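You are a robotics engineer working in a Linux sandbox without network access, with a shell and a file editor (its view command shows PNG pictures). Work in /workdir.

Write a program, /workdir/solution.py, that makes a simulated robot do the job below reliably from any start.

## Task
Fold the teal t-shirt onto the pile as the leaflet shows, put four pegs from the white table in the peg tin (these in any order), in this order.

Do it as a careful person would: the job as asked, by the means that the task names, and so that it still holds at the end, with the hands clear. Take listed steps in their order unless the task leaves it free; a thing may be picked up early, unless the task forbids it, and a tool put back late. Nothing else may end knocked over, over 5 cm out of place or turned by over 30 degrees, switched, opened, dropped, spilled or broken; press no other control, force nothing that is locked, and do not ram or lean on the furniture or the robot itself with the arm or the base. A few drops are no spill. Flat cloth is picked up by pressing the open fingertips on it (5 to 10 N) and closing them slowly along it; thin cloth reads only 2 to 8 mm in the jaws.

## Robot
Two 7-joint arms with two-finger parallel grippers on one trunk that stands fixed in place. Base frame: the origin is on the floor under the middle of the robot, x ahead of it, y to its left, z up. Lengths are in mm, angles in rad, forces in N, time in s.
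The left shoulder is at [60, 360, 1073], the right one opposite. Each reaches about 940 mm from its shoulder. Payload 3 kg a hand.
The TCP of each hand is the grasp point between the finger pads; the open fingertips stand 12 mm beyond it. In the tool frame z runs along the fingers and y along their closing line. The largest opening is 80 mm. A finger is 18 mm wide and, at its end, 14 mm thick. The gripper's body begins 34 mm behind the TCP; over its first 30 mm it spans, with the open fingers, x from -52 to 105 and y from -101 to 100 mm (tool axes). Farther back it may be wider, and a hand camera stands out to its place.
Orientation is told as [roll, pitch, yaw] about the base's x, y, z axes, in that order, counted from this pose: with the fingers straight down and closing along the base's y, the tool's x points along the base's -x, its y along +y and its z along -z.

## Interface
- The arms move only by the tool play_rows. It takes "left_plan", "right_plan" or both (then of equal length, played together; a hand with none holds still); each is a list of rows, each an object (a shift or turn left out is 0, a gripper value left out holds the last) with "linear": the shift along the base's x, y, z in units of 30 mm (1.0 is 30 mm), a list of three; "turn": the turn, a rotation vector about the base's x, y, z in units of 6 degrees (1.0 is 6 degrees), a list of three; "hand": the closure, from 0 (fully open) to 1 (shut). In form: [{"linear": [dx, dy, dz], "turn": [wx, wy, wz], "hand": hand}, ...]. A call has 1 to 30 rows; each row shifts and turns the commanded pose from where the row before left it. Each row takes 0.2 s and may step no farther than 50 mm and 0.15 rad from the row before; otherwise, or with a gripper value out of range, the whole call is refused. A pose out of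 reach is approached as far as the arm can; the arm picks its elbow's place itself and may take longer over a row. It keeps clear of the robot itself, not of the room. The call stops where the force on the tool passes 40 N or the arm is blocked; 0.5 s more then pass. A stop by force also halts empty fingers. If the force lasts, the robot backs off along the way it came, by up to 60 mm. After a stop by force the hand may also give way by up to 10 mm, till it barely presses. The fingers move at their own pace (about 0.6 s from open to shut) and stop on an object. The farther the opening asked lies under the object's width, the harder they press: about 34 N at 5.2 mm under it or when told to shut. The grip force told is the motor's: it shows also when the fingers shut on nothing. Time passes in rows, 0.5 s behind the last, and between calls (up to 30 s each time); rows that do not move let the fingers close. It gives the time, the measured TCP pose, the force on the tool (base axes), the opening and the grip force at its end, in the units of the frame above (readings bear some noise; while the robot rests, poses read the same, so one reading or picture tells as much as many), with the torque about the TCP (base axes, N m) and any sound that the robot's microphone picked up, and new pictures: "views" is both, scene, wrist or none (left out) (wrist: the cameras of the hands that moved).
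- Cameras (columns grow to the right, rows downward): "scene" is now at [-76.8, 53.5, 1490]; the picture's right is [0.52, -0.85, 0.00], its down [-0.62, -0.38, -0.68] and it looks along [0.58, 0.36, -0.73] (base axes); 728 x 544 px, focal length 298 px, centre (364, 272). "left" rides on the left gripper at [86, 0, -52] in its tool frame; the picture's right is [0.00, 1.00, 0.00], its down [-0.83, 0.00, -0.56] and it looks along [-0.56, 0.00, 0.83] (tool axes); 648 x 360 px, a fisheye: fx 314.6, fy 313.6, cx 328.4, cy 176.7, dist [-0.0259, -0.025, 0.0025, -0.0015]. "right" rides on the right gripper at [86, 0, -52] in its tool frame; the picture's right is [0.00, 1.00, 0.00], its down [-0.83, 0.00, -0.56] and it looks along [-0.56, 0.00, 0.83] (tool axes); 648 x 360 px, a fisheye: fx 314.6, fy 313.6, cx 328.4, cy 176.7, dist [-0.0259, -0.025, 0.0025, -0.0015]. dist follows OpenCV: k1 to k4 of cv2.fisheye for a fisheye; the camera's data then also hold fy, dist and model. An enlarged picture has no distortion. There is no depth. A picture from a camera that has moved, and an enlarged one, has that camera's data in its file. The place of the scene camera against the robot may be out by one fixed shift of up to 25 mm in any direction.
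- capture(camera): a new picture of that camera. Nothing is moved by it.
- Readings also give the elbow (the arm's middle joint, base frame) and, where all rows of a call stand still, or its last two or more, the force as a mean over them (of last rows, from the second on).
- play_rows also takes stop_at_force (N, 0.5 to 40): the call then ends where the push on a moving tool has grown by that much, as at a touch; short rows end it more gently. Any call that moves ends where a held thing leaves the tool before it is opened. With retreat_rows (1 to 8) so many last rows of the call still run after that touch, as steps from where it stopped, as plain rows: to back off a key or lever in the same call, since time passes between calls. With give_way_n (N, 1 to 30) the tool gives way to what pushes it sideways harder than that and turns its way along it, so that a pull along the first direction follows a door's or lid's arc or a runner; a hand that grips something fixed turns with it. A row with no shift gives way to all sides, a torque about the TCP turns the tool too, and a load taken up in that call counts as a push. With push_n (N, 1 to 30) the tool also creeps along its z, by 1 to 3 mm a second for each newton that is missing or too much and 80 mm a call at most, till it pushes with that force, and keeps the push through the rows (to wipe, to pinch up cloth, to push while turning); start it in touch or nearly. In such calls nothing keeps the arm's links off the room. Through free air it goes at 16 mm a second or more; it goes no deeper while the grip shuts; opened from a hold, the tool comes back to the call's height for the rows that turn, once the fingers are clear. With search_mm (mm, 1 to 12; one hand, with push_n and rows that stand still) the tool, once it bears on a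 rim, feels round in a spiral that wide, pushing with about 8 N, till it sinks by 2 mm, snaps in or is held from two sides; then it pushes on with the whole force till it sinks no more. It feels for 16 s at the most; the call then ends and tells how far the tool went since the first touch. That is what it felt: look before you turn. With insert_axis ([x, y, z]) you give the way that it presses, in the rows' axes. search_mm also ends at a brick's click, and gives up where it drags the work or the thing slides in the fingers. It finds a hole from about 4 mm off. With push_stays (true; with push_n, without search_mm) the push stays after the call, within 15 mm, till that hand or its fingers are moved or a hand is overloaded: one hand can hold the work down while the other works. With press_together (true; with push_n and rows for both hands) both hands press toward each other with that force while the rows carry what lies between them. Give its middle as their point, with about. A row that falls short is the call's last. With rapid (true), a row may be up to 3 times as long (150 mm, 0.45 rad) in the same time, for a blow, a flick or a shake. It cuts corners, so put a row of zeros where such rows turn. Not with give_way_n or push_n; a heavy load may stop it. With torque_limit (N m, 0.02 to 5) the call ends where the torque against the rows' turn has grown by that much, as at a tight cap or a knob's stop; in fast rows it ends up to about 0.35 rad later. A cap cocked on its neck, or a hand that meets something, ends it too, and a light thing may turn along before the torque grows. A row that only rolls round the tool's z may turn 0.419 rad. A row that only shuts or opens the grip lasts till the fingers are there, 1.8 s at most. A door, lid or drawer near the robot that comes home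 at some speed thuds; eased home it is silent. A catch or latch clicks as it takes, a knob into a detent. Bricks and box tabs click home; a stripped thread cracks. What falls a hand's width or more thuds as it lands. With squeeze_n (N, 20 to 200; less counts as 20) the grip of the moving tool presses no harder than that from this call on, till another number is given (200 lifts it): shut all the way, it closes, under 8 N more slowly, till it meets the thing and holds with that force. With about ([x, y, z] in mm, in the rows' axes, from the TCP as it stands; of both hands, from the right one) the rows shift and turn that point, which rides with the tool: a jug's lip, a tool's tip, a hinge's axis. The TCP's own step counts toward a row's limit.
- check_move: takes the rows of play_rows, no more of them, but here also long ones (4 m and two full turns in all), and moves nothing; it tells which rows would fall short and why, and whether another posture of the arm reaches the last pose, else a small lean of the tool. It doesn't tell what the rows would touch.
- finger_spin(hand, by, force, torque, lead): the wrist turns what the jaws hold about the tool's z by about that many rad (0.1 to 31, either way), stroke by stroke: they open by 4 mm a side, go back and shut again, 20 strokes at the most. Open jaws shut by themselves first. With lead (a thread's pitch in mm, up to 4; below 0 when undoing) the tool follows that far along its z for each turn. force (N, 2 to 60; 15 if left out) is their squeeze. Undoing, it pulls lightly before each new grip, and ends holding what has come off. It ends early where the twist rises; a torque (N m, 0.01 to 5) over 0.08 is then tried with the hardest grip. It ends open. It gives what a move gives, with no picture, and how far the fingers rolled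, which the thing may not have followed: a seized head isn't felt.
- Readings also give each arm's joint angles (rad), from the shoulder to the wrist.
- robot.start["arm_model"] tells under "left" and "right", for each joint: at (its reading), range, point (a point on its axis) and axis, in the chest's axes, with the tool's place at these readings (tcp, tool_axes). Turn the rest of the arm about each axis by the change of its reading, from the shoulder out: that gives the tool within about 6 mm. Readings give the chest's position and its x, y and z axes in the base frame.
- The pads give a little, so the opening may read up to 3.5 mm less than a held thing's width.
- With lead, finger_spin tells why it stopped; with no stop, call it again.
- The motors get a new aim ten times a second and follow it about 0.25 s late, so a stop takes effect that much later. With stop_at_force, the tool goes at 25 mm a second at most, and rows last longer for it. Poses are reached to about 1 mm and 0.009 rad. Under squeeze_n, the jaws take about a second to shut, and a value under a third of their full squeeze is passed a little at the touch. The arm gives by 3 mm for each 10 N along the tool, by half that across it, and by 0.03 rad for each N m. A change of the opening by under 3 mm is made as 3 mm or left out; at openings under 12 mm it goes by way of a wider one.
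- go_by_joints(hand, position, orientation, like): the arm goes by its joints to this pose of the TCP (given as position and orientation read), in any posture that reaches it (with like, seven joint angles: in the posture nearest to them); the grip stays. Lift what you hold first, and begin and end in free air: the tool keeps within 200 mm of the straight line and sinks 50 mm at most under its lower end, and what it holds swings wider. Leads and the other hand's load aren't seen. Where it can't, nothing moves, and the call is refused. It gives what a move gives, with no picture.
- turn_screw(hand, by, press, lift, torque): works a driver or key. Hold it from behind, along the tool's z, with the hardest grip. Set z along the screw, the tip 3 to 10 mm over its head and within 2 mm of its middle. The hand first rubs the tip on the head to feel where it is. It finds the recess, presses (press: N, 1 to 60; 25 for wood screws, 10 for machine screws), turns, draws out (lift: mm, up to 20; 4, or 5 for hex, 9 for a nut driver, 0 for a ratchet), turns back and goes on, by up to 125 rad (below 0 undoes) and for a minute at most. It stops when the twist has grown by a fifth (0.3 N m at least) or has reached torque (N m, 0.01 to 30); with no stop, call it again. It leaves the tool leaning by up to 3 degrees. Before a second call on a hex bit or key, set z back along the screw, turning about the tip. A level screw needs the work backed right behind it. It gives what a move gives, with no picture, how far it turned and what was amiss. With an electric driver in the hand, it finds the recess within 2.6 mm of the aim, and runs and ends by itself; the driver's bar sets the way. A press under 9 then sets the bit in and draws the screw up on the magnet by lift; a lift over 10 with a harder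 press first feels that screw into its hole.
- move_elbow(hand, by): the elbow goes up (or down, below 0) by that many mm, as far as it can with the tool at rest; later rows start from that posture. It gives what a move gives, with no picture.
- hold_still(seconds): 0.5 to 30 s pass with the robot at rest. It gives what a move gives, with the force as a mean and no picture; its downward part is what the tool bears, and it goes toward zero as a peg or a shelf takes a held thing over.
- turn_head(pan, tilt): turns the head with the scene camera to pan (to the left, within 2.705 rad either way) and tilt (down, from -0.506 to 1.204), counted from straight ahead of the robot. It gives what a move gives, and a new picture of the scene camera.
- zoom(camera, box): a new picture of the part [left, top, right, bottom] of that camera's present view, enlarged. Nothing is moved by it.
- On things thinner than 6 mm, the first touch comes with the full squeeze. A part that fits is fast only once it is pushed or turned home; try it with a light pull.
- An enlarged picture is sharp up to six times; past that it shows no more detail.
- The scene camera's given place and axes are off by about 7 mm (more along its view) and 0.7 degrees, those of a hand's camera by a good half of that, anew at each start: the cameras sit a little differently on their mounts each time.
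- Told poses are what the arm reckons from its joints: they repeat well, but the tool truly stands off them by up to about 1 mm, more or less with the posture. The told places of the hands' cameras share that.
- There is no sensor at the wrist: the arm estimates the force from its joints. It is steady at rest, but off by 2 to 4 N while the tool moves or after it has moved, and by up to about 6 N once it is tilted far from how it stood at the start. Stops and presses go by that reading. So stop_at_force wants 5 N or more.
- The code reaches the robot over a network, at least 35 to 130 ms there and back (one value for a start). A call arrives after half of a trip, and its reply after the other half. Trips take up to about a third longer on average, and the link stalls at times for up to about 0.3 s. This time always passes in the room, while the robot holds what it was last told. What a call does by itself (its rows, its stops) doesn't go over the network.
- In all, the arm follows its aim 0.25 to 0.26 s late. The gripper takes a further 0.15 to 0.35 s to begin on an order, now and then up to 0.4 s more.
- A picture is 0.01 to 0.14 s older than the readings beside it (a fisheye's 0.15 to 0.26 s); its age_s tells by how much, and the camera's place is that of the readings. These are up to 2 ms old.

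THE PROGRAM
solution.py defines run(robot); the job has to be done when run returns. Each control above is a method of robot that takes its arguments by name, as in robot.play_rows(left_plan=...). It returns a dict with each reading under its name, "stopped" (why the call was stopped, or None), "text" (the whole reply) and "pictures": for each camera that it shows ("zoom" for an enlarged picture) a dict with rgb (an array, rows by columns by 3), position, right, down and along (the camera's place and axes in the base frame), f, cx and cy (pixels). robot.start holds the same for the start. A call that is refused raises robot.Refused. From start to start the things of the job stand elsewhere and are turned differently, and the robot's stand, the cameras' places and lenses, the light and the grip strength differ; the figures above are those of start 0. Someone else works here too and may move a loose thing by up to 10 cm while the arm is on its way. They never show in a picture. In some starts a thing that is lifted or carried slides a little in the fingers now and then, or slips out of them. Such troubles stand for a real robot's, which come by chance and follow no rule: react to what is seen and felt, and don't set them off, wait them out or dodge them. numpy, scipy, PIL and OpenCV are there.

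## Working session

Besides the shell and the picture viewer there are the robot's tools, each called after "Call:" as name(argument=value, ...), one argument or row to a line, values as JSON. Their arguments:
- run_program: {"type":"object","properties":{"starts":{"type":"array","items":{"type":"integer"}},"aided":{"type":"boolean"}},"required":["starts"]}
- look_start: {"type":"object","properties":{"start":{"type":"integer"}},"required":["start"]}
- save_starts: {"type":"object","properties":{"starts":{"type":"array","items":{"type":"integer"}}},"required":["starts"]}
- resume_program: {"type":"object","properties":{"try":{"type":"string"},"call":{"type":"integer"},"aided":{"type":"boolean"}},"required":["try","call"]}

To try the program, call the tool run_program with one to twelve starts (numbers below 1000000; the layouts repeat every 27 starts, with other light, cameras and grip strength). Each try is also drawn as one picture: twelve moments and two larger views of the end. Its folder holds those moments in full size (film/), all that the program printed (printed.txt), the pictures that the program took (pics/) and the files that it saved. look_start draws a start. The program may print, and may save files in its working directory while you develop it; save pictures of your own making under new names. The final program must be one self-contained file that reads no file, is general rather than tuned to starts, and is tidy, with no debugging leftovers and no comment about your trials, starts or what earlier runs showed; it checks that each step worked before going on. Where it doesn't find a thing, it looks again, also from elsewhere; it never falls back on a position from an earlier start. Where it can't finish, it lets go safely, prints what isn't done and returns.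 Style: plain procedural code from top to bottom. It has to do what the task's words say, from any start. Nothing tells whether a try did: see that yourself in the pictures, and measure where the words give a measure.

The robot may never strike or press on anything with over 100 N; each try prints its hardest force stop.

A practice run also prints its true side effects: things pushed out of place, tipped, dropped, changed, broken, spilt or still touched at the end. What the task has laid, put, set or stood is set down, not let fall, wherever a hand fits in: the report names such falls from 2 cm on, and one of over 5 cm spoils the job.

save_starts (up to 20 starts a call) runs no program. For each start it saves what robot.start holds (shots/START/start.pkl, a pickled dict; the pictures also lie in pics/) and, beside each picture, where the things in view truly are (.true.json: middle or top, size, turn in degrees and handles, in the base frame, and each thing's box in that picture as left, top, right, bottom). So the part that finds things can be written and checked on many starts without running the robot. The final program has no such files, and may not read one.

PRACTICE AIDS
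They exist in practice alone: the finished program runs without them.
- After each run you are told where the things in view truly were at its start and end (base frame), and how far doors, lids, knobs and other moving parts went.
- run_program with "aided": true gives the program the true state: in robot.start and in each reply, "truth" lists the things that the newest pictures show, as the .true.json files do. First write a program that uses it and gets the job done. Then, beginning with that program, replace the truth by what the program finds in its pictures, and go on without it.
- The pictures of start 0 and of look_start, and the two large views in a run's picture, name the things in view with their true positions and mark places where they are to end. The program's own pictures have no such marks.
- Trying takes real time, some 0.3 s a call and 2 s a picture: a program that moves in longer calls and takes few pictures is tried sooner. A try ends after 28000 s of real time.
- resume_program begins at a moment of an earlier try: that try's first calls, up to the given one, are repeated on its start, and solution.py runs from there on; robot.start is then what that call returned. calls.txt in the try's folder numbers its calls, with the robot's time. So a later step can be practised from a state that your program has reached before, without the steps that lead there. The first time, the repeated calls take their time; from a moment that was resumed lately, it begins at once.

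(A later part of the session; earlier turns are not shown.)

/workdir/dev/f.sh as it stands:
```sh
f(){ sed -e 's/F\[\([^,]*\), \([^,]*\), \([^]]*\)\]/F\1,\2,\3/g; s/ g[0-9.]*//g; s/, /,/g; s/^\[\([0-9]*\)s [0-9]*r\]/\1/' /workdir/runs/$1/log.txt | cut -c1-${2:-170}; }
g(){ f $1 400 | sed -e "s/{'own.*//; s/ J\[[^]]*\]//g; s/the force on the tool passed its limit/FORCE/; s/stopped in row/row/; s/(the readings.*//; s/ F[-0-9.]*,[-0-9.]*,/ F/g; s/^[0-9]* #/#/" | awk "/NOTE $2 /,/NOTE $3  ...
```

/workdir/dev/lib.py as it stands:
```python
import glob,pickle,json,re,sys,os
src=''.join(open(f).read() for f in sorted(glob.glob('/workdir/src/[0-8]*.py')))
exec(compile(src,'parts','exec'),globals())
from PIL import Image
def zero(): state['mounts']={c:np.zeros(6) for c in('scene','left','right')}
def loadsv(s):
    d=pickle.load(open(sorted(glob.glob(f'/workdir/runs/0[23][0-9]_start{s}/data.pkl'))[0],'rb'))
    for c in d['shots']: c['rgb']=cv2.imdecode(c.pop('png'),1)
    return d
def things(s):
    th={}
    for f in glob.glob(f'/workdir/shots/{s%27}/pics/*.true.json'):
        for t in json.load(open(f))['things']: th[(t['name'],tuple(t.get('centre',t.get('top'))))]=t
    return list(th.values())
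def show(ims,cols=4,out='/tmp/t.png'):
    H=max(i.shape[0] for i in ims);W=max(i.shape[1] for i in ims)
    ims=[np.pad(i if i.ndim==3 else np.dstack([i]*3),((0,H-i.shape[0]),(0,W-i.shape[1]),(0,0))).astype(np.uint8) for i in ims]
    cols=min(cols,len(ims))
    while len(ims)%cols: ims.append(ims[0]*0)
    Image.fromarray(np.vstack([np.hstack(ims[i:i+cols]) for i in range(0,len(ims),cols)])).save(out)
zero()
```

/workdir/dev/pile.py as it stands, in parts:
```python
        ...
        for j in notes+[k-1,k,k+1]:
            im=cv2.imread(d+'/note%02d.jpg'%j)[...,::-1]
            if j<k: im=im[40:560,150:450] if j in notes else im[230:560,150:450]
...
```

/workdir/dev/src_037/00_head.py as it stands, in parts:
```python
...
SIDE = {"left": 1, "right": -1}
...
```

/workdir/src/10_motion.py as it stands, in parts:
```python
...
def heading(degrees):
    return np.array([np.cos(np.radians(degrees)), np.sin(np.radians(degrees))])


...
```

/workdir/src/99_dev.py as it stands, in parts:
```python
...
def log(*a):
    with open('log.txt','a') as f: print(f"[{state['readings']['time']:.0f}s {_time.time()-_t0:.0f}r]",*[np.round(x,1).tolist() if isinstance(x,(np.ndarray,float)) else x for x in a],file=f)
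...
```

View /tmp/t.png

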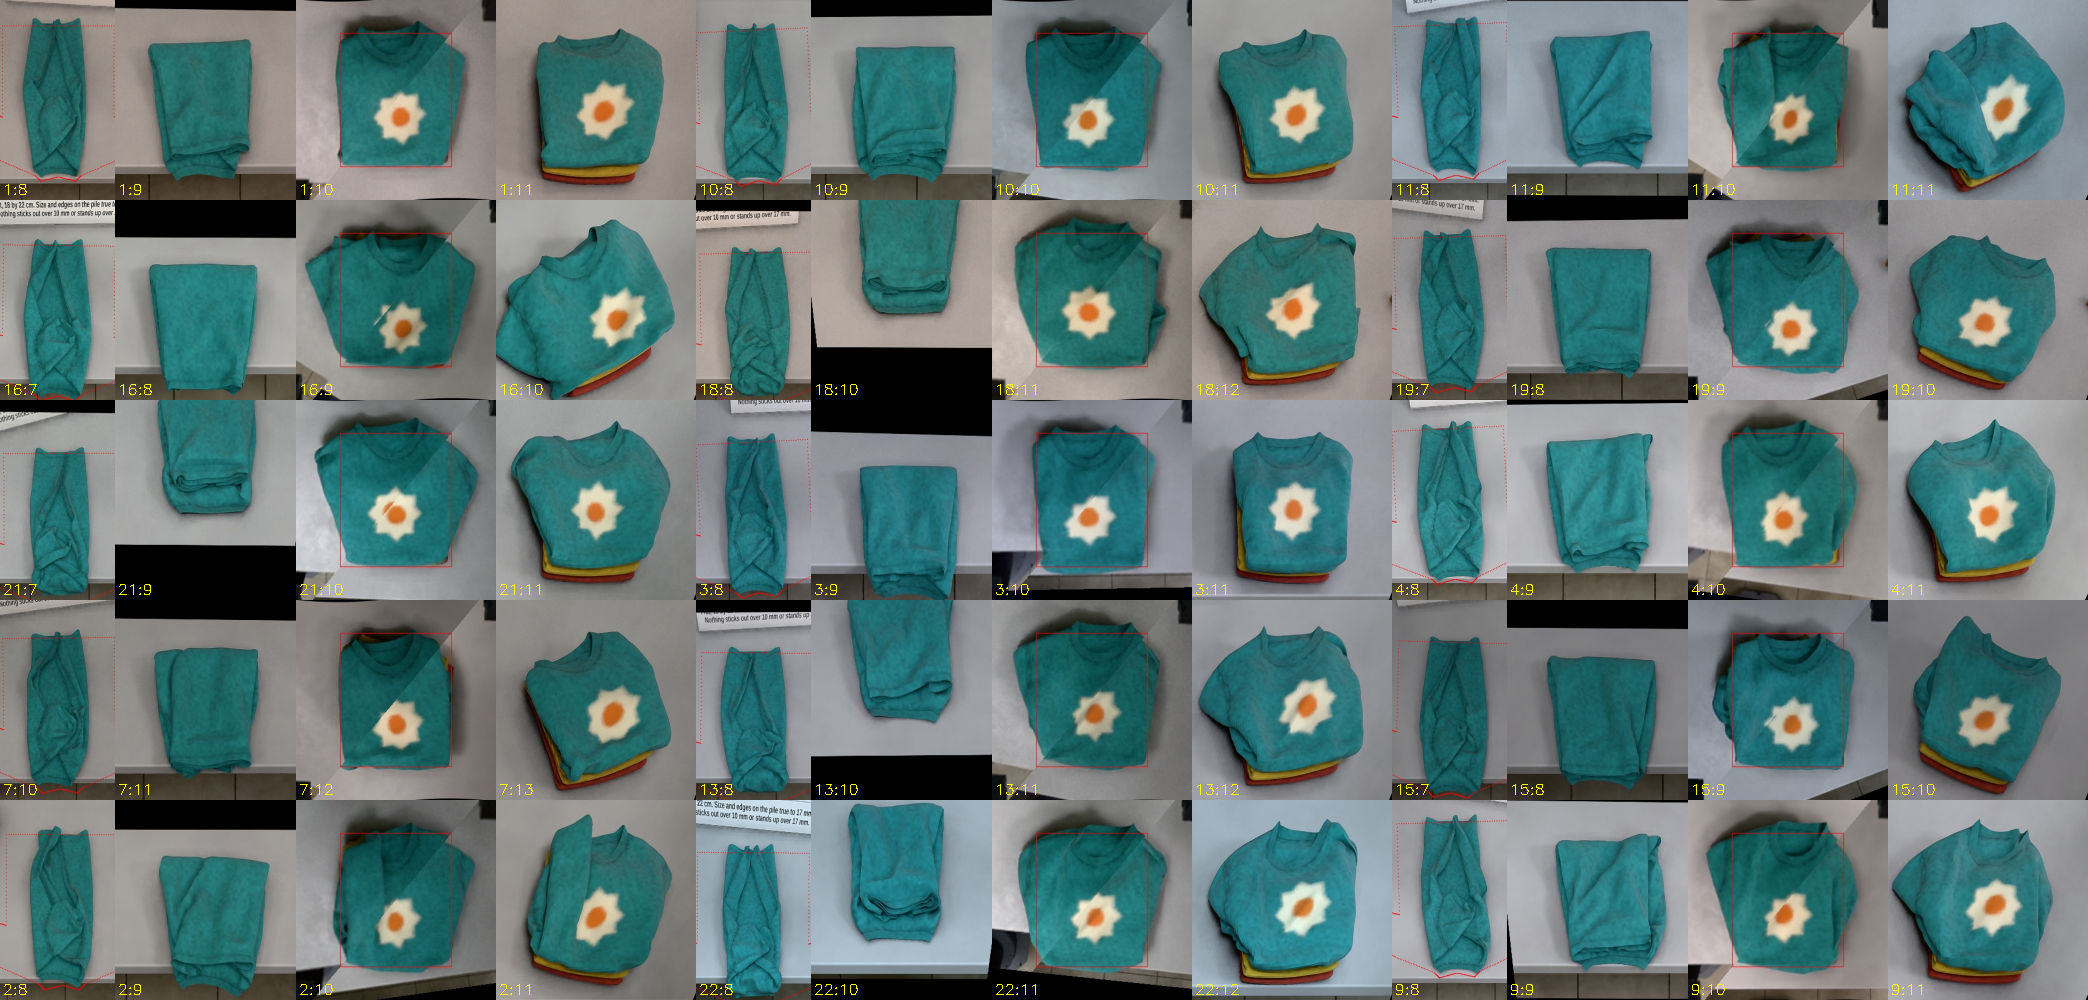

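```bash
cd /workdir/dev; for d in /workdir/runs/03[89]*; do echo -n "$(basename $d): "; grep -h "NOTE" $d/log.txt | sed -e "s/{'own.*//" | awk '{ if ($6=="hem"||$6=="cuffs"||$6=="ends") printf "%s ", $6; else if (NF>12 && $0 ~ /400/) printf "."; }'; tail -1 $d/log.txt | cut -c1-16; done; python3 notes.py '03[89]_start5,03[89]_start6,03[89]_start8,03[89]_start12,03[89]_start14,03[89]_start17,03[89]_start23,03[89]_start24' 190 '0,10'
```

```text
038_start1: ends hem ......[806s 2107r] AFT
038_start10: ends hem ......[700s 1941r] AFT
038_start11: ends hem ......[613s 1848r] AFT
038_start14: ends ends ends ends ends [466s 1759r] AFT
038_start16: ends hem .....[531s 1787r] AFT
038_start18: ends hem ......[575s 1882r] AFT
038_start19: ends hem .....[582s 1832r] AFT
038_start21: ends hem .....[562s 1680r] AFT
038_start3: ends hem ......[583s 1822r] AFT
038_start4: ends hem ......[538s 1720r] AFT
038_start5: ends ends ends ends ends [400s 957r] AFTE
038_start7: ends hem ........[586s 1934r] AFT
039_start12: ends ends hem ....hem cuffs [514s 1499r] AFT
039_start13: ends hem ......[490s 1456r] AFT
039_start15: ends hem .....[455s 1352r] AFT
039_start17: ends cuffs ends cuffs hem ....[660s 1925r] AFT
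039_start2: ends hem ......[537s 1460r] AFT
039_start22: ends hem ......[626s 1676r] AFT
039_start23: ends hem ends cuffs hem [532s 1620r] AFT
039_start24: ends hem ......ends ends ends [435s 1336r] AFT
039_start25: [34s 42r] #34 l 
039_start6: ends hem ends ends ends [342s 864r] AFTE
039_start8: ends hem .cuffs cuffs ends [383s 916r] AFTE
039_start9: ends hem ......[720s 1854r] AFT
```

View /tmp/t.png

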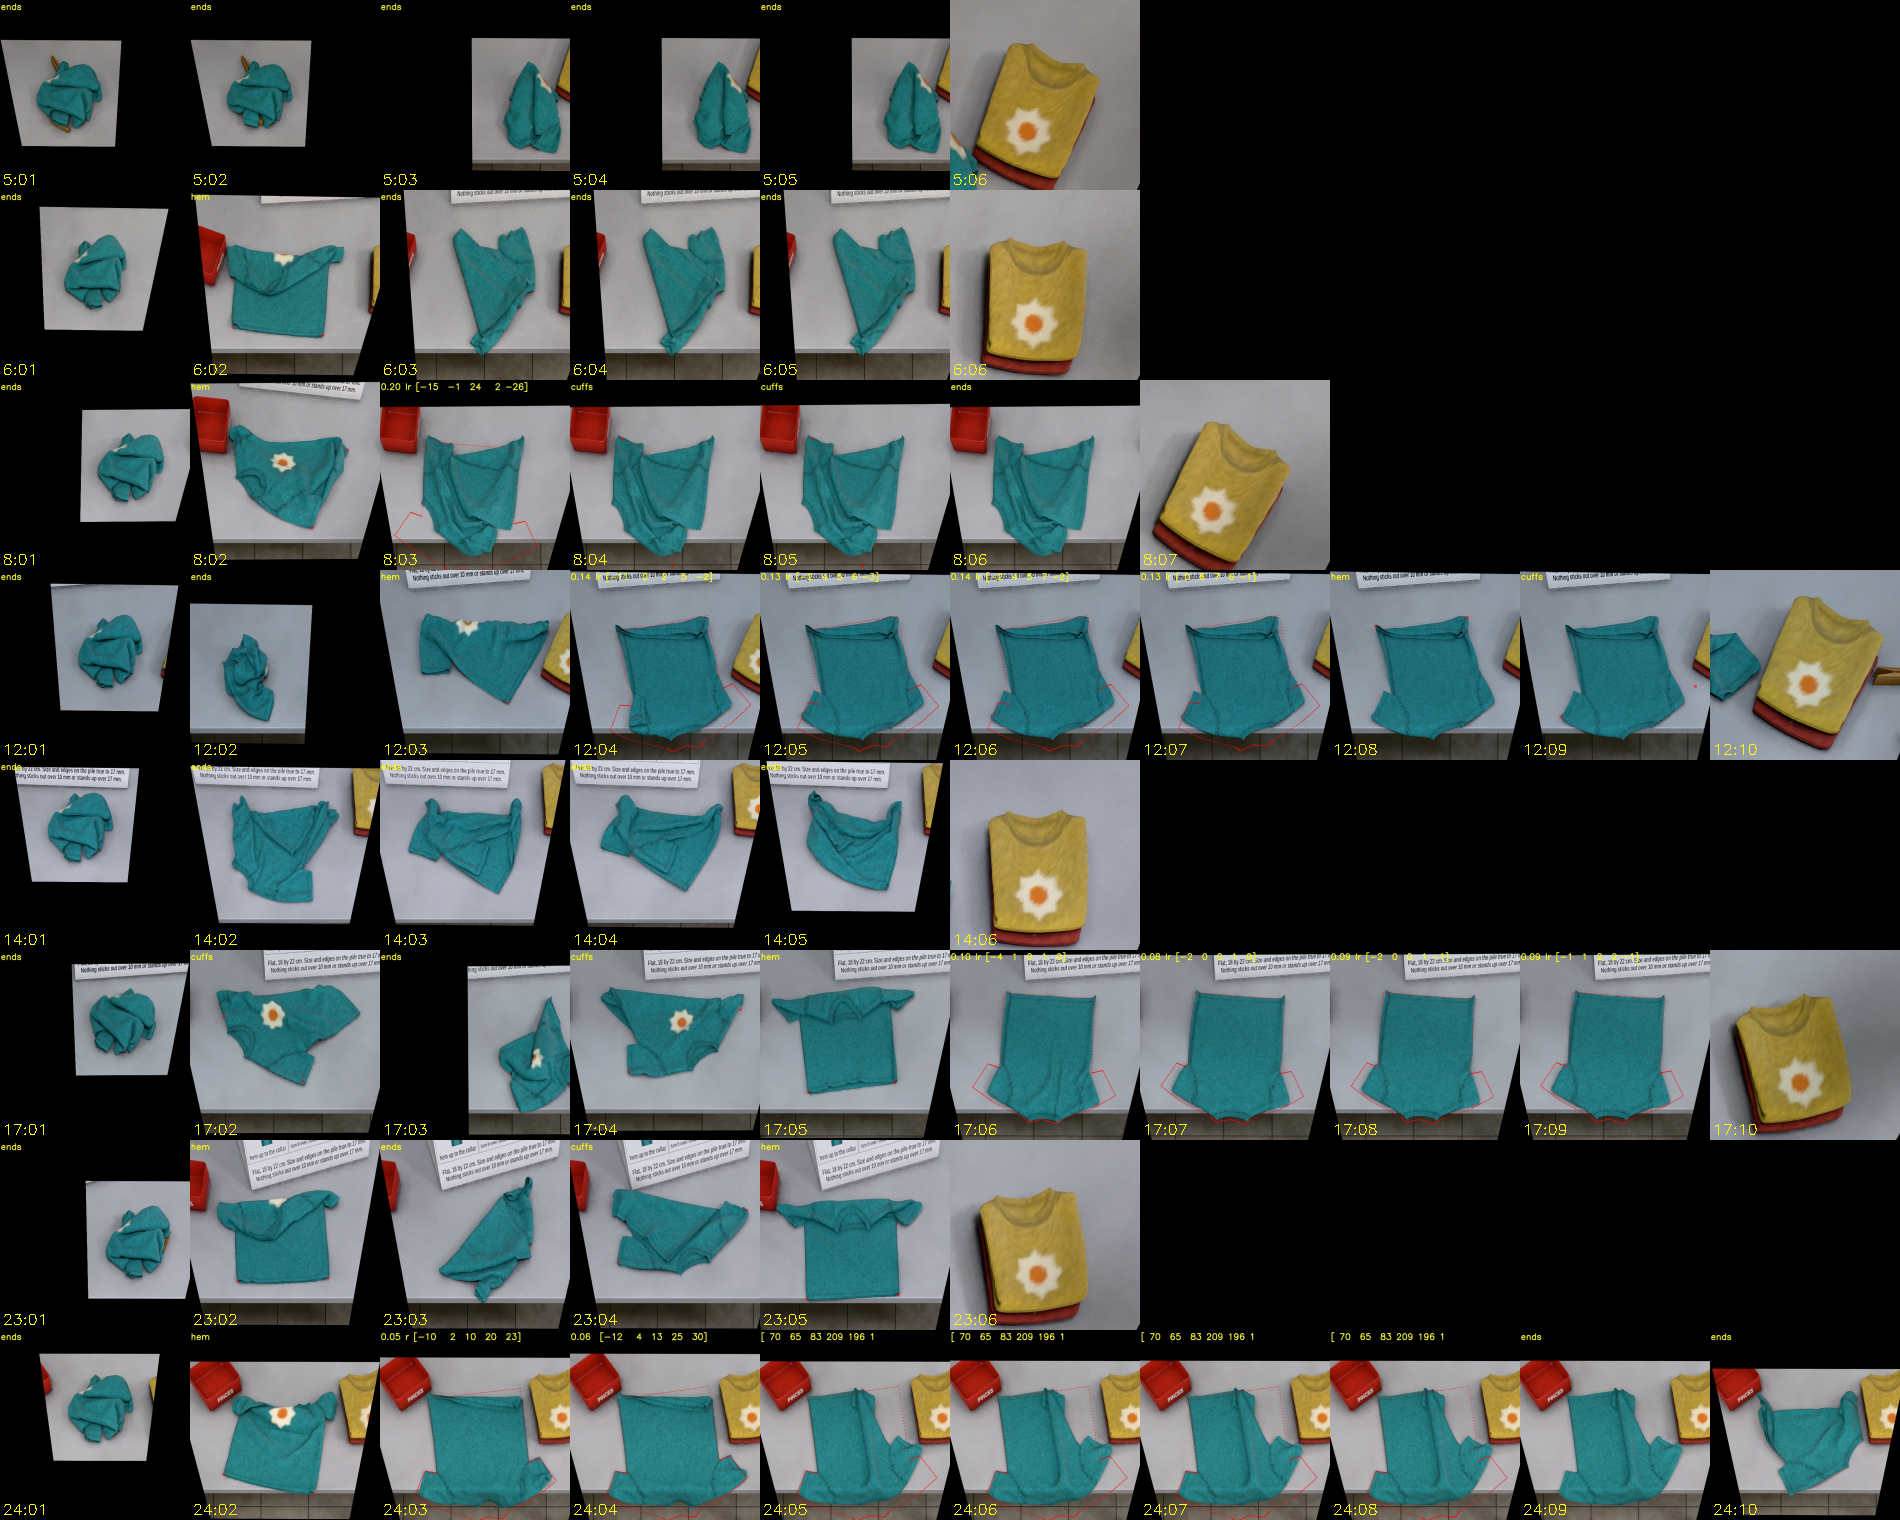

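```bash
cd /workdir/dev; . ./f.sh; ls ../runs | grep -E '^03[4-7]' | tr '\n' ' '; echo; for d in ../runs/03[5-7]*; do echo "$(basename $d) $(head -1 $d/log.txt | cut -c1-120) $(grep -h width $d/log.txt | cut -c12-90)"; done; echo; for s in 039_start13 038_start18 038_start21 039_start22 038_start3 038_start1; do echo $s; grep -h NOTE ../runs/$s/log.txt | sed -n 8,10p | cut -c1-330; done; g 038_start11 8 9 150 | head -12; g 038_start19 7 8 150 | head -10
```

```text
034_start1 034_start10 034_start14 034_start16 034_start17 034_start18 034_start19 034_start2 034_start3 034_start4 034_start5 034_start7 035_start1 036_start1 036_start10 036_start11 036_start14 036_start16 036_start18 036_start19 036_start21 036_start3 036_start4 036_start5 036_start7 037_start1 037_start10 037_start11 037_start14 037_start16 037_start18 037_start19 037_start21 037_start3 037_start4 037_start5 037_start7 
035_start1 [0s 0r] start [6, -7, 6, 128, 1, 59, 11] [10, -4, 5, 127, 0, 56, 15] 
036_start1 [3s 2r] #1 l [390, 600, 1100, 0, 0, 0] F[-0.6, -2.1, 0.2] o80.1 g0.0 r [390, -600, 1100, 0, 0, 0] F[-0.7, 1.5, -0.6] o80 
036_start10 [3s 3r] #1 l [389, 600, 1100, 0, 0, 0] F[-1.7, -1.0, -1.1] o80.1 g0.1 r [389, -600, 1100, 0, 0, 0] F[1.7, -1.5, -1.2] o8 
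036_start11 [4s 3r] #1 l [390, 600, 1100, 0, 0, 0] F[0.2, 1.4, 0.8] o79.9 g0.0 r [390, -600, 1100, 0, 0, 0] F[0.1, 2.0, 0.6] o79.9 g 
036_start14 [4s 3r] #1 l [390, 600, 1100, 0, 0, 0] F[-1.6, -2.7, -0.4] o80.0 g0.1 r [390, -600, 1100, 0, 0, 0] F[-1.5, 1.1, 1.5] o80 
036_start16 [4s 4r] #1 l [389, 600, 1100, 0, 0, 0] F[-1.0, 0.7, 0.9] o80.2 g0.1 r [390, -600, 1100, 0, 0, 0] F[0.0, 0.2, 0.5] o80.2  
036_start18 [3s 2r] #1 l [390, 600, 1100, 0, 0, 0] F[2.5, -2.5, -0.4] o79.9 g0.1 r [390, -600, 1099, 0, 0, 0] F[0.4, 0.2, 0.7] o79.9 ] width [193, 194, 193, 191, 191, 191, 191, 187, 189, 192, 195, 195, 191]
036_start19 [4s 5r] #1 l [389, 600, 1100, 0, 0, 0] F[1.8, 1.7, 1.0] o80.2 g0.1 r [390, -600, 1100, 0, 0, 0] F[1.5, -0.3, 0.7] o80.2  
036_start21 [4s 3r] #1 l [390, 601, 1100, 0, 0, 0] F[-0.5, 0.5, -1.4] o79.9 g0.1 r [390, -600, 1100, 0, 0, 0] F[-0.4, -0.5, -1.0] o7 
036_start3 [3s 3r] #1 l [390, 601, 1100, 0, 0, 0] F[0.0, 0.6, -0.1] o80.1 g0.0 r [390, -600, 1100, 0, 0, 0] F[0.5, 0.7, -0.8] o80.1 ] width [188, 190, 194, 194, 194, 192, 190, 190, 196, 200, 204, 206, 204]
036_start4 [3s 3r] #1 l [390, 600, 1100, 0, 0, 0] F[-0.2, -0.3, -1.5] o80.0 g0.0 r [390, -600, 1100, 0, 0, 0] F[0.3, -0.1, -1.0] o8 
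036_start5 [3s 2r] #1 l [389, 600, 1100, 0, 0, 0] F[-1.9, -1.8, 0.2] o79.9 g0.0 r [390, -600, 1100, 0, 0, 0] F[-1.4, 1.3, -0.4] o79 ] width [175, 178, 181, 181, 180, 184, 188, 190, 192, 199, 200, 206, 197]
036_start7 [3s 4r] #1 l [389, 600, 1100, 0, 0, 0] F[2.7, -2.0, -0.6] o80.0 g0.0 r [390, -601, 1100, 0, 0, 0] F[-0.6, 1.3, -0.5] o80 
037_start1 [3s 4r] #1 l [390, 600, 1100, 0, 0, 0] F[-0.6, -2.1, 0.2] o80.1 g0.0 r [390, -600, 1100, 0, 0, 0] F[-0.7, 1.5, -0.6] o80 ] width [180, 184, 186, 186, 184, 184, 180, 180, 180, 182, 182, 179, 178]
037_start10 [3s 4r] #1 l [389, 600, 1100, 0, 0, 0] F[-1.7, -1.0, -1.1] o80.1 g0.1 r [389, -600, 1100, 0, 0, 0] F[1.7, -1.5, -1.2] o8 ] width [168, 169, 170, 171, 170, 169, 169, 168, 167, 166, 170, 171, 168]
037_start11 [4s 4r] #1 l [390, 600, 1100, 0, 0, 0] F[0.2, 1.4, 0.8] o79.9 g0.0 r [390, -600, 1100, 0, 0, 0] F[0.1, 2.0, 0.6] o79.9 g ] width [164, 170, 172, 174, 172, 172, 176, 178, 186, 190, 192, 192, 194]
037_start14 [4s 3r] #1 l [390, 600, 1100, 0, 0, 0] F[-1.6, -2.7, -0.4] o80.0 g0.1 r [390, -600, 1100, 0, 0, 0] F[-1.5, 1.1, 1.5] o80 ] width [164, 170, 174, 180, 184, 188, 188, 186, 182, 184, 184, 182, 179]
037_start16 [4s 5r] #1 l [389, 600, 1100, 0, 0, 0] F[-1.0, 0.7, 0.9] o80.2 g0.1 r [390, -600, 1100, 0, 0, 0] F[0.0, 0.2, 0.5] o80.2  
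037_start18 [3s 4r] #1 l [390, 600, 1100, 0, 0, 0] F[2.5, -2.5, -0.4] o79.9 g0.1 r [390, -600, 1099, 0, 0, 0] F[0.4, 0.2, 0.7] o79.9 ] width [186, 190, 194, 194, 194, 192, 192, 188, 184, 180, 180, 175, 170]
037_start19 [4s 5r] #1 l [389, 600, 1100, 0, 0, 0] F[1.8, 1.7, 1.0] o80.2 g0.1 r [390, -600, 1100, 0, 0, 0] F[1.5, -0.3, 0.7] o80.2  ] width [168, 176, 180, 184, 188, 190, 192, 190, 188, 186, 186, 182, 174]
037_start21 [4s 4r] #1 l [390, 601, 1100, 0, 0, 0] F[-0.5, 0.5, -1.4] o79.9 g0.1 r [390, -600, 1100, 0, 0, 0] F[-0.4, -0.5, -1.0] o7 ] width [172, 176, 176, 176, 178, 178, 178, 178, 176, 176, 182, 186, 184]
037_start3 [3s 5r] #1 l [390, 601, 1100, 0, 0, 0] F[-0.5, 0.3, -0.2] o80.1 g0.0 r [389, -600, 1100, 0, 0, 0] F[0.6, 0.6, -0.6] o80. ] width [184, 188, 191, 191, 191, 189, 184, 180, 177, 175, 172, 168, 164]
037_start4 [3s 3r] #1 l [390, 600, 1100, 0, 0, 0] F[-0.2, -0.3, -1.5] o80.0 g0.0 r [390, -600, 1100, 0, 0, 0] F[0.3, -0.1, -1.0] o8 ] width [146, 152, 154, 160, 162, 166, 166, 168, 168, 174, 176, 178, 178]
037_start5 [3s 3r] #1 l [389, 600, 1100, 0, 0, 0] F[-1.9, -1.8, 0.2] o79.9 g0.0 r [390, -600, 1100, 0, 0, 0] F[-1.4, 1.3, -0.4] o79 
037_start7 [3s 3r] #1 l [389, 600, 1100, 0, 0, 0] F[2.7, -2.0, -0.6] o80.0 g0.0 r [390, -601, 1100, 0, 0, 0] F[-0.6, 1.3, -0.5] o80 ] width [182, 184, 184, 185, 184, 184, 182, 181, 180, 180, 178, 176, 172]

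039_start13
[245s 906r] NOTE 8 [510.6, -9.0, 179.5, 0.0, 400.0] [92, 100, 103, 101, 94, 82, 73] {'own_corners': [[711.0, 14.0, 759.0], [720.0, 8.0, 749.0], [453.0, 4.0, 754.0], [447.0, -53.0, 774.0]], 'corners': [[740.0, -73.0, 754.0], [740.0, 71.0, 744.0], [357.0, 58.0, 730.0], [359.0, -88.0, 741.0]], 'neck': [369.0, -15.0, 685.0], 'top_z'
[258s 954r] NOTE 9 0 170.7 {'own_corners': [[747.0, 6.0, 946.0], [761.0, 7.0, 945.0], [605.0, 12.0, 755.0], [594.0, -47.0, 770.0]], 'corners': [[760.0, -70.0, 958.0], [755.0, 72.0, 956.0], [458.0, 51.0, 754.0], [455.0, -61.0, 742.0]], 'neck': [464.0, -5.0, 742.0], 'top_z': 967.0}
[272s 1002r] NOTE 10 0 235.1 180.1 {'own_corners': [[505.0, 2.0, 747.0], [508.0, -28.0, 747.0], [605.0, 11.0, 755.0], [594.0, -46.0, 767.0]], 'corners': [[681.0, -87.0, 752.0], [673.0, 97.0, 771.0], [459.0, 51.0, 755.0], [456.0, -62.0, 742.0]], 'neck': [465.0, -5.0, 742.0], 'top_z': 789.0}
038_start18
[317s 1306r] NOTE 8 [512.1, -9.4, 181.0, 0.0, 400.0] [72, 81, 90, 84, 80, 77, 73] {'own_corners': [[729.0, 11.0, 757.0], [719.0, -2.0, 748.0], [450.0, 30.0, 757.0], [465.0, -31.0, 765.0]], 'corners': [[739.0, -77.0, 753.0], [738.0, 61.0, 753.0], [368.0, 65.0, 738.0], [356.0, -83.0, 728.0]], 'neck': [357.0, -17.0, 689.0], 'top_z'
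[329s 1361r] NOTE 9 0 180.7 {'own_corners': [[741.0, -21.0, 957.0], [759.0, -4.0, 948.0], [607.0, 36.0, 755.0], [615.0, -25.0, 767.0]], 'corners': [[765.0, -73.0, 950.0], [755.0, 65.0, 954.0], [463.0, 42.0, 758.0], [470.0, -70.0, 754.0]], 'neck': [471.0, -14.0, 745.0], 'top_z': 968.0}
[340s 1413r] NOTE 10 0 232.3 173.0 {'own_corners': [[506.0, 9.0, 747.0], [515.0, -12.0, 752.0], [607.0, 37.0, 755.0], [617.0, -24.0, 759.0]], 'corners': [[683.0, -107.0, 750.0], [686.0, 79.0, 756.0], [465.0, 42.0, 760.0], [470.0, -70.0, 754.0]], 'neck': [472.0, -14.0, 747.0], 'top_z': 787.0}
038_start21
[349s 1228r] NOTE 8 0 183.2 {'own_corners': [[740.0, -25.0, 945.0], [752.0, -3.0, 954.0], [600.0, 40.0, 755.0], [601.0, -25.0, 761.0]], 'corners': [[762.0, -67.0, 949.0], [756.0, 66.0, 953.0], [461.0, 46.0, 758.0], [469.0, -66.0, 756.0]], 'neck': [471.0, -10.0, 748.0], 'top_z': 969.0}
[361s 1276r] NOTE 9 0 233.7 168.0 {'own_corners': [[519.0, 1.0, 746.0], [532.0, -47.0, 759.0], [601.0, 40.0, 754.0], [601.0, -26.0, 757.0]], 'corners': [[688.0, -86.0, 756.0], [685.0, 83.0, 770.0], [463.0, 46.0, 759.0], [469.0, -67.0, 756.0]], 'neck': [471.0, -10.0, 748.0], 'top_z': 786.0}
[436s 1477r] NOTE 11 {'own_corners': [[632.0, -215.0, 771.0], [610.0, -407.0, 767.0], [668.0, -398.0, 770.0], [643.0, -249.0, 789.0]], 'corners': [[648.0, -450.0, 753.0], [636.0, -177.0, 782.0], [456.0, -237.0, 804.0], [468.0, -403.0, 794.0]], 'neck': [687.0, -301.0, 775.0], 'top_z': 819.0}
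039_start22
[372s 1139r] NOTE 8 [608.8, 1.5, 179.7, 0.0, 400.0] [79, 83, 87, 86, 82, 73, 75] {'own_corners': [[825.0, 21.0, 765.0], [825.0, -6.0, 766.0], [556.0, 36.0, 760.0], [547.0, -41.0, 766.0]], 'corners': [[839.0, -55.0, 750.0], [840.0, 71.0, 742.0], [453.0, 72.0, 731.0], [458.0, -75.0, 733.0]], 'neck': [461.0, -4.0, 688.0], 'top_z': 
[411s 1277r] NOTE 9 0 157.5 {'own_corners': [[794.0, 10.0, 961.0], [791.0, 8.0, 964.0], [663.0, 48.0, 757.0], [649.0, -32.0, 758.0]], 'corners': [[812.0, -51.0, 954.0], [804.0, 79.0, 955.0], [517.0, 62.0, 750.0], [517.0, -51.0, 742.0]], 'neck': [524.0, 6.0, 742.0], 'top_z': 971.0}
[422s 1316r] NOTE 10 0 238.1 161.1 {'own_corners': [[552.0, 37.0, 746.0], [561.0, -11.0, 746.0], [663.0, 49.0, 752.0], [647.0, -33.0, 757.0]], 'corners': [[735.0, -74.0, 765.0], [725.0, 96.0, 753.0], [517.0, 63.0, 749.0], [518.0, -51.0, 743.0]], 'neck': [524.0, 6.0, 742.0], 'top_z': 791.0}
038_start3
[322s 1154r] NOTE 8 [591.4, -5.7, 182.8, 0.0, 400.0] [73, 77, 82, 82, 81, 84, 81] {'own_corners': [[803.0, -9.0, 765.0], [805.0, 17.0, 748.0], [525.0, 28.0, 762.0], [534.0, -50.0, 765.0]], 'corners': [[825.0, -57.0, 744.0], [817.0, 73.0, 742.0], [406.0, 60.0, 730.0], [397.0, -79.0, 736.0]], 'neck': [406.0, -11.0, 720.0], 'top_z'
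[368s 1309r] NOTE 9 0 239.6 169.5 {'own_corners': [[410.0, 4.0, 734.0], [421.0, -52.0, 748.0], [499.0, 24.0, 756.0], [509.0, -55.0, 761.0]], 'corners': [[587.0, -99.0, 756.0], [582.0, 74.0, 759.0], [399.0, 54.0, 750.0], [387.0, -87.0, 714.0]], 'neck': [406.0, -19.0, 691.0], 'top_z': 784.0}
[455s 1643r] NOTE 11 {'own_corners': [[588.0, -284.0, 785.0], [601.0, -332.0, 789.0], [613.0, -286.0, 784.0], [580.0, -340.0, 796.0]], 'corners': [[657.0, -401.0, 780.0], [651.0, -206.0, 780.0], [445.0, -223.0, 803.0], [446.0, -387.0, 810.0]], 'neck': [672.0, -303.0, 783.0], 'top_z': 821.0}
038_start1
[280s 1182r] NOTE 8 [589.4, 7.9, 180.0, 0.0, 400.0] [82, 92, 100, 100, 92, 84, 76] {'own_corners': [[792.0, 21.0, 773.0], [810.0, 5.0, 762.0], [536.0, 39.0, 760.0], [530.0, -38.0, 768.0]], 'corners': [[821.0, -54.0, 745.0], [819.0, 80.0, 754.0], [381.0, 59.0, 742.0], [378.0, -43.0, 753.0]], 'neck': [393.0, 5.0, 742.0], 'top_z': 
[322s 1325r] NOTE 9 0 238.0 172.0 {'own_corners': [[402.0, 7.0, 746.0], [397.0, -37.0, 754.0], [510.0, 44.0, 757.0], [505.0, -37.0, 759.0]], 'corners': [[578.0, 109.0, 756.0], [371.0, 79.0, 743.0], [351.0, -40.0, 749.0], [580.0, -65.0, 761.0]], 'neck': [366.0, 10.0, 736.0], 'top_z': 785.0}
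[401s 1519r] NOTE 11 {'own_corners': [[654.0, -201.0, 788.0], [639.0, -347.0, 783.0], [666.0, -301.0, 786.0], [607.0, -305.0, 790.0]], 'corners': [[679.0, -401.0, 766.0], [675.0, -185.0, 788.0], [479.0, -188.0, 801.0], [475.0, -364.0, 805.0]], 'neck': [697.0, -278.0, 783.0], 'top_z': 816.0}
352 NOTE 8 [593.6,-11.2,182.1,0.0,400.0] [72,82,88,92,86,82,76] 
352 width [152,158,163,166,169,171,170,168,164,158,156,150,142]
#226 l [444,98,900,-88,1,-12] F-0.6 o25.9 r [452,-141,900,92,0,12] F2.1 o26.5 
#227 l [446,41,807,-88,1,-12] F0.2 o32.0 r [451,-83,807,92,0,12] F0.7 o32.4 
#228 l [446,41,768,-88,0,-12] F1.2 o32.0 r [451,-83,767,92,-1,12] F1.4 o32.6 
#229 l [446,41,758,-88,1,-12] F4.8 o32.0 r [450,-82,757,92,0,12] F5.0 o32.4 
#230 l [417,41,757,-87,1,-12] F6.6 o32.2 r [421,-84,756,92,0,12] F2.5 o31.7 
#231 l [415,41,878,-87,0,-12] F-0.6 o32.0 r [421,-84,878,92,0,12] F0.5 o31.5 
#235 l [792,106,901,-88,1,-12] F0.2 o32.0 r [801,-135,901,92,0,12] F0.2 o31.5 
#236 l [793,48,770,-88,0,-12] F0.2 o28.1 r [797,-76,769,92,-1,12] F0.5 o27.5 row 4 (left hand): FORCE at 40 N 
#237 l [794,47,757,-88,1,-12] F8.1 o28.1 r [798,-76,757,92,-1,12] F3.3 o27.5 
#238 l [793,47,757,-88,1,-12] F8.4 o2.5 r [798,-76,757,92,0,12] F3.1 o1.8 
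288 NOTE 7 [558.1,23.6,181.5,0.0,400.0] [79,83,92,91,87,83,76] 
288 width [148,156,160,172,176,180,181,178,176,174,166,156,144]
#191 l [782,156,900,-89,0,-12] F-0.4 o26.2 r [789,-84,900,91,-1,12] F1.8 o26.2 
#192 l [783,96,789,-89,0,-12] F-1.8 o29.3 r [789,-26,793,91,0,12] F0.7 o29.3 row 4 (right hand): FORCE at 40 N 
#193 l [784,97,757,-89,0,-12] F1.8 o29.3 r [786,-28,756,91,0,12] F7.1 o28.9 
#194 l [783,97,758,-89,0,-12] F2.7 o2.7 r [786,-28,756,91,-1,12] F6.5 o2.3 
#195 l [784,97,768,-88,0,-12] F-2.0 o2.3 r [788,-27,767,91,0,12] F0.1 o2.3 
#196 l [383,81,790,-89,20,-12] F0.4 o2.3 r [386,-43,790,92,19,13] F1.7 o2.3 
#197 l [383,81,790,-89,20,-12] F0.4 o34.6 r [386,-43,790,92,19,13] F1.6 o34.2 
#198 l [383,81,880,-89,20,-12] F-0.9 o34.6 r [385,-43,880,92,19,13] F1.1 o34.2 
```

```bash
cd /workdir/dev; grep -n "hem, sleeve\|def turn_in\|short\b" src_037/80_fold.py | head; grep -n "setup" -A4 ../runs/037_start1/*.py 2>/dev/null | tail -8; grep -h "^\[[0-9s r]*\] [0-9]* {" ../runs/037*/log.txt | cut -c1-150; python3 - <<'E'
from lib import *
ims=[]
for s in (1,10,11,14,18,19,21,3,4,7):
    d='/workdir/runs/037_start%d'%s
    L=open(d+'/log.txt').read().split('\n'); i=[n for n,l in enumerate(L) if '] width' in l][0]; k=int([l for l in L[:i] if 'NOTE' in l][-1].split()[3])
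    row=[]
    for j in (k,k+1):
        try: im=cv2.imread(d+'/note%02d.jpg'%j)[60:560,170:430,::-1].copy()
        except: im=np.zeros((500,260,3),np.uint8)
        cv2.putText(im,'%d:%d'%(s,j),(2,490),0,0.7,(255,255,0),2); row.append(cv2.resize(im,(195,375),interpolation=cv2.INTER_AREA))
    ims.append(np.hstack(row))
show(ims,5)
E
```

```text
62:def turn_in(hand, shape, point, outward, along, short, drop):
70:    end = at(on_side(shape, hand, (along, 180 - reach + short)), TABLE + drop, start[3], opening=0)
88:        hem, sleeve = ((15, 145), (-0.6, 1), 12, state['v']['hem'], 32), ((325, 235), (0.4, 1), *state['v']['sleeve'], 40)
```

View /tmp/t.png

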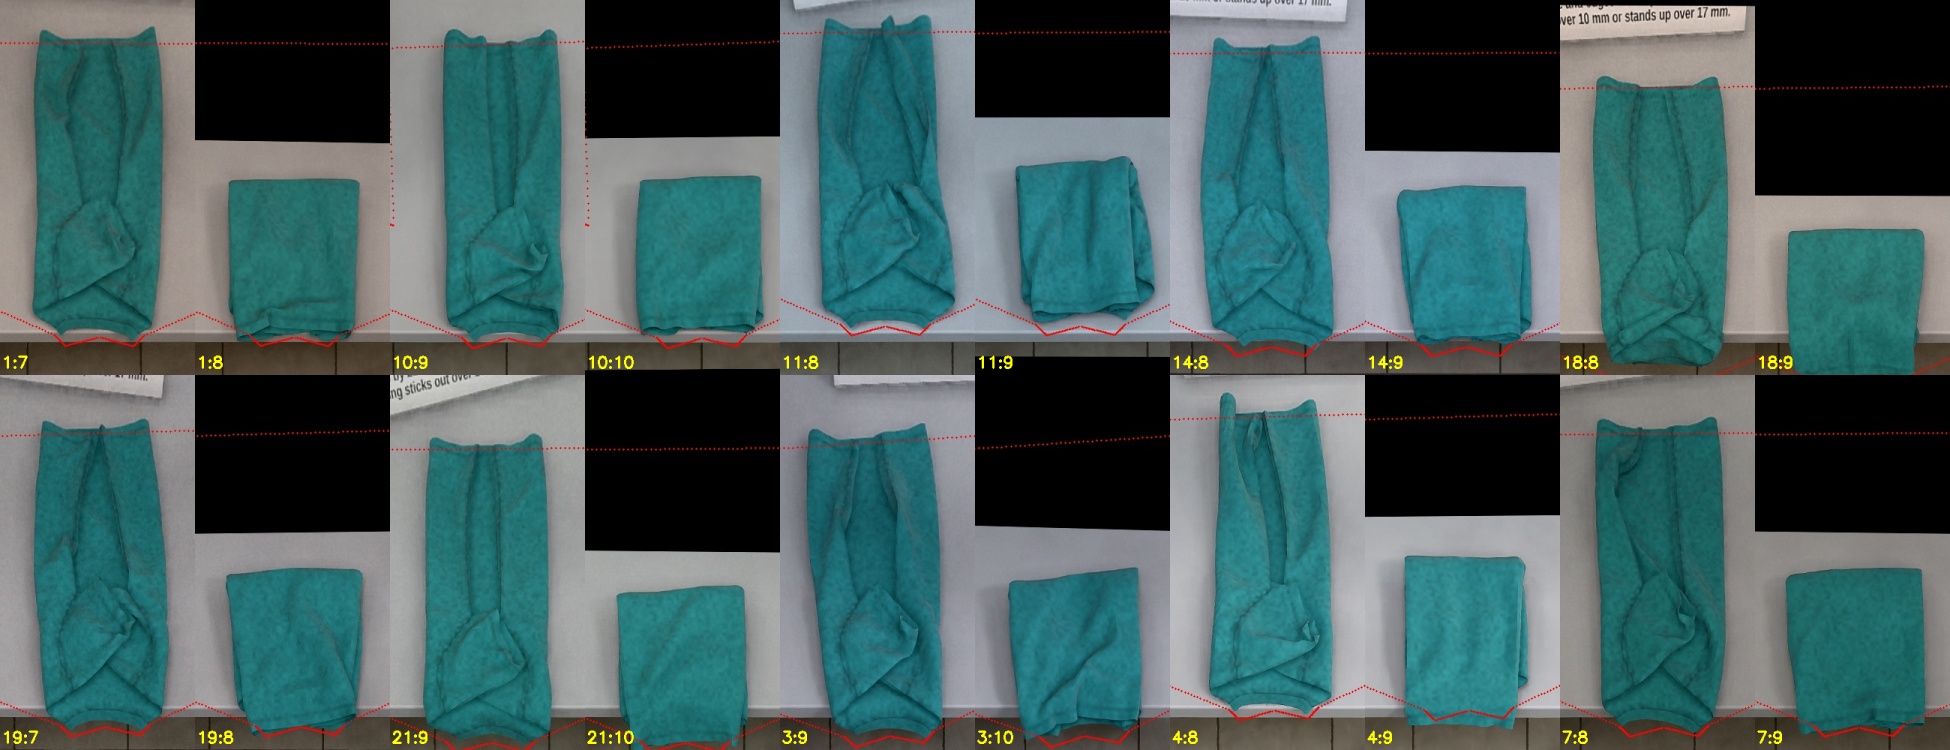

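```bash
cd /workdir/dev; python3 - <<'E'
from lib import *
import re
for s in (1,10,11,14,18,19,21,3,4,7):
    d='/workdir/runs/037_start%d'%s
    L=open(d+'/log.txt').read().split('\n'); out=[]
    for n,l in enumerate(L):
        m=re.search(r'NOTE \d+ \[([-\d., ]+)\]',l)
        if m and len(m.group(1).split(','))==5: shape=np.array(eval(m.group(1)))
        if '] flap' in l:
            a,b=map(float,l.split()[3:5]); m=re.search(r'#\d+ ([lr]) \[([-\d, ]+)\]',L[n+1]); p=np.array(eval(m.group(2)))[:2]
            u,v=(p-shape[:2])@np.array([heading(shape[2]),heading(shape[2]+90)]).T+[225,0]; v*=-SIDE['left' if m.group(1)=='l' else 'right']
            out.append('%s(%d,%d)->u%d s%d'%(m.group(1),a+90,b,u,v-(90-a)))
        if '] width' in l: out.append(l.split('width')[1].replace(' ','')); break
    print(s,*out)
E
sed -n '/def fold_hem/,/^def fold(/p' src_037/80_fold.py; cat ed.py
```

```text
1 r(148,9)->u12 s11 r(213,295)->u320 s9 l(147,3)->u12 s12 l(232,295)->u320 s9 [180,184,186,186,184,184,180,180,180,182,182,179,178]
10 r(153,22)->u11 s12 r(222,296)->u335 s0 l(137,9)->u12 s12 l(224,303)->u334 s0 [168,169,170,171,170,169,169,168,167,166,170,171,168]
11 r(158,19)->u12 s0 r(211,284)->u319 s11 l(144,5)->u13 s0 l(226,296)->u319 s9 [164,170,172,174,172,172,176,178,186,190,192,192,194]
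14 r(151,19)->u11 s0 r(214,270)->u300 s14 l(149,7)->u11 s-1 l(218,295)->u300 s13 [164,170,174,180,184,188,188,186,182,184,184,182,179]
18 r(152,11)->u11 s11 r(222,301)->u319 s9 l(147,10)->u10 s12 l(227,299)->u319 s10 [186,190,194,194,194,192,192,188,184,180,180,175,170]
19 r(145,13)->u11 s0 r(218,293)->u298 s14 l(149,10)->u11 s1 l(225,291)->u300 s14 [168,176,180,184,188,190,192,190,188,186,186,182,174]
21 r(147,14)->u11 s0 r(220,291)->u335 s0 l(145,7)->u12 s0 l(223,295)->u334 s0 [172,176,176,176,178,178,178,178,176,176,182,186,184]
3 r(147,15)->u11 s12 r(223,289)->u299 s14 l(150,10)->u11 s11 l(228,296)->u299 s15 [184,188,191,191,191,189,184,180,177,175,172,168,164]
4 r(150,13)->u12 s0 r(220,292)->u335 s0 l(147,4)->u11 s0 l(230,284)->u334 s0 [146,152,154,160,162,166,166,168,168,174,176,178,178]
7 r(147,17)->u12 s12 r(223,293)->u300 s15 l(147,11)->u11 s11 l(228,287)->u299 s14 [182,184,184,185,184,184,182,181,180,180,178,176,172]
def fold_hem(shape):
    """Fold the hem up to the collar."""
    way = wrap(shape[2] - 180)
    hem, width = far_end(look_at_shirt(), way)
    if not take_end(hem - 16 * heading(way), way, TABLE + 14, 28):
        return False
    ends = close_pair(laid(shape, [412, 0]), TABLE + 50, way, 124, 20)
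    arcs = zip(*(arc(pose_now(hand), ends[hand], 135, 10) for hand in HANDS))
    held = move_pair([dict(zip(HANDS, poses)) for poses in arcs], 25)
    let_go(*HANDS, opening=34)
    return held


def sub(f,a,b,n=1):
    p='/workdir/src/'+f; s=open(p).read(); assert s.count(a)>=1,(f,a); open(p,'w').write(s.replace(a,b) if n==0 else s.replace(a,b,n))
def fn(f,name,new):
    """replace a top-level function"""
    import re
    p='/workdir/src/'+f; s=open(p).read()
    m=re.search(r'^def %s\(.*?(?=^def |^# ----|\Z)'%name,s,re.S|re.M); assert m,(f,name)
    tail=s[m.end():]; open(p,'w').write(s[:m.start()]+((new.strip('\n')+('\n\n\n' if tail else '\n')) if new else '')+tail)
def add(f,new):
    p='/workdir/src/'+f; s=open(p).read().rstrip('\n'); open(p,'w').write(s+'\n\n\n'+new.strip('\n')+'\n')
```

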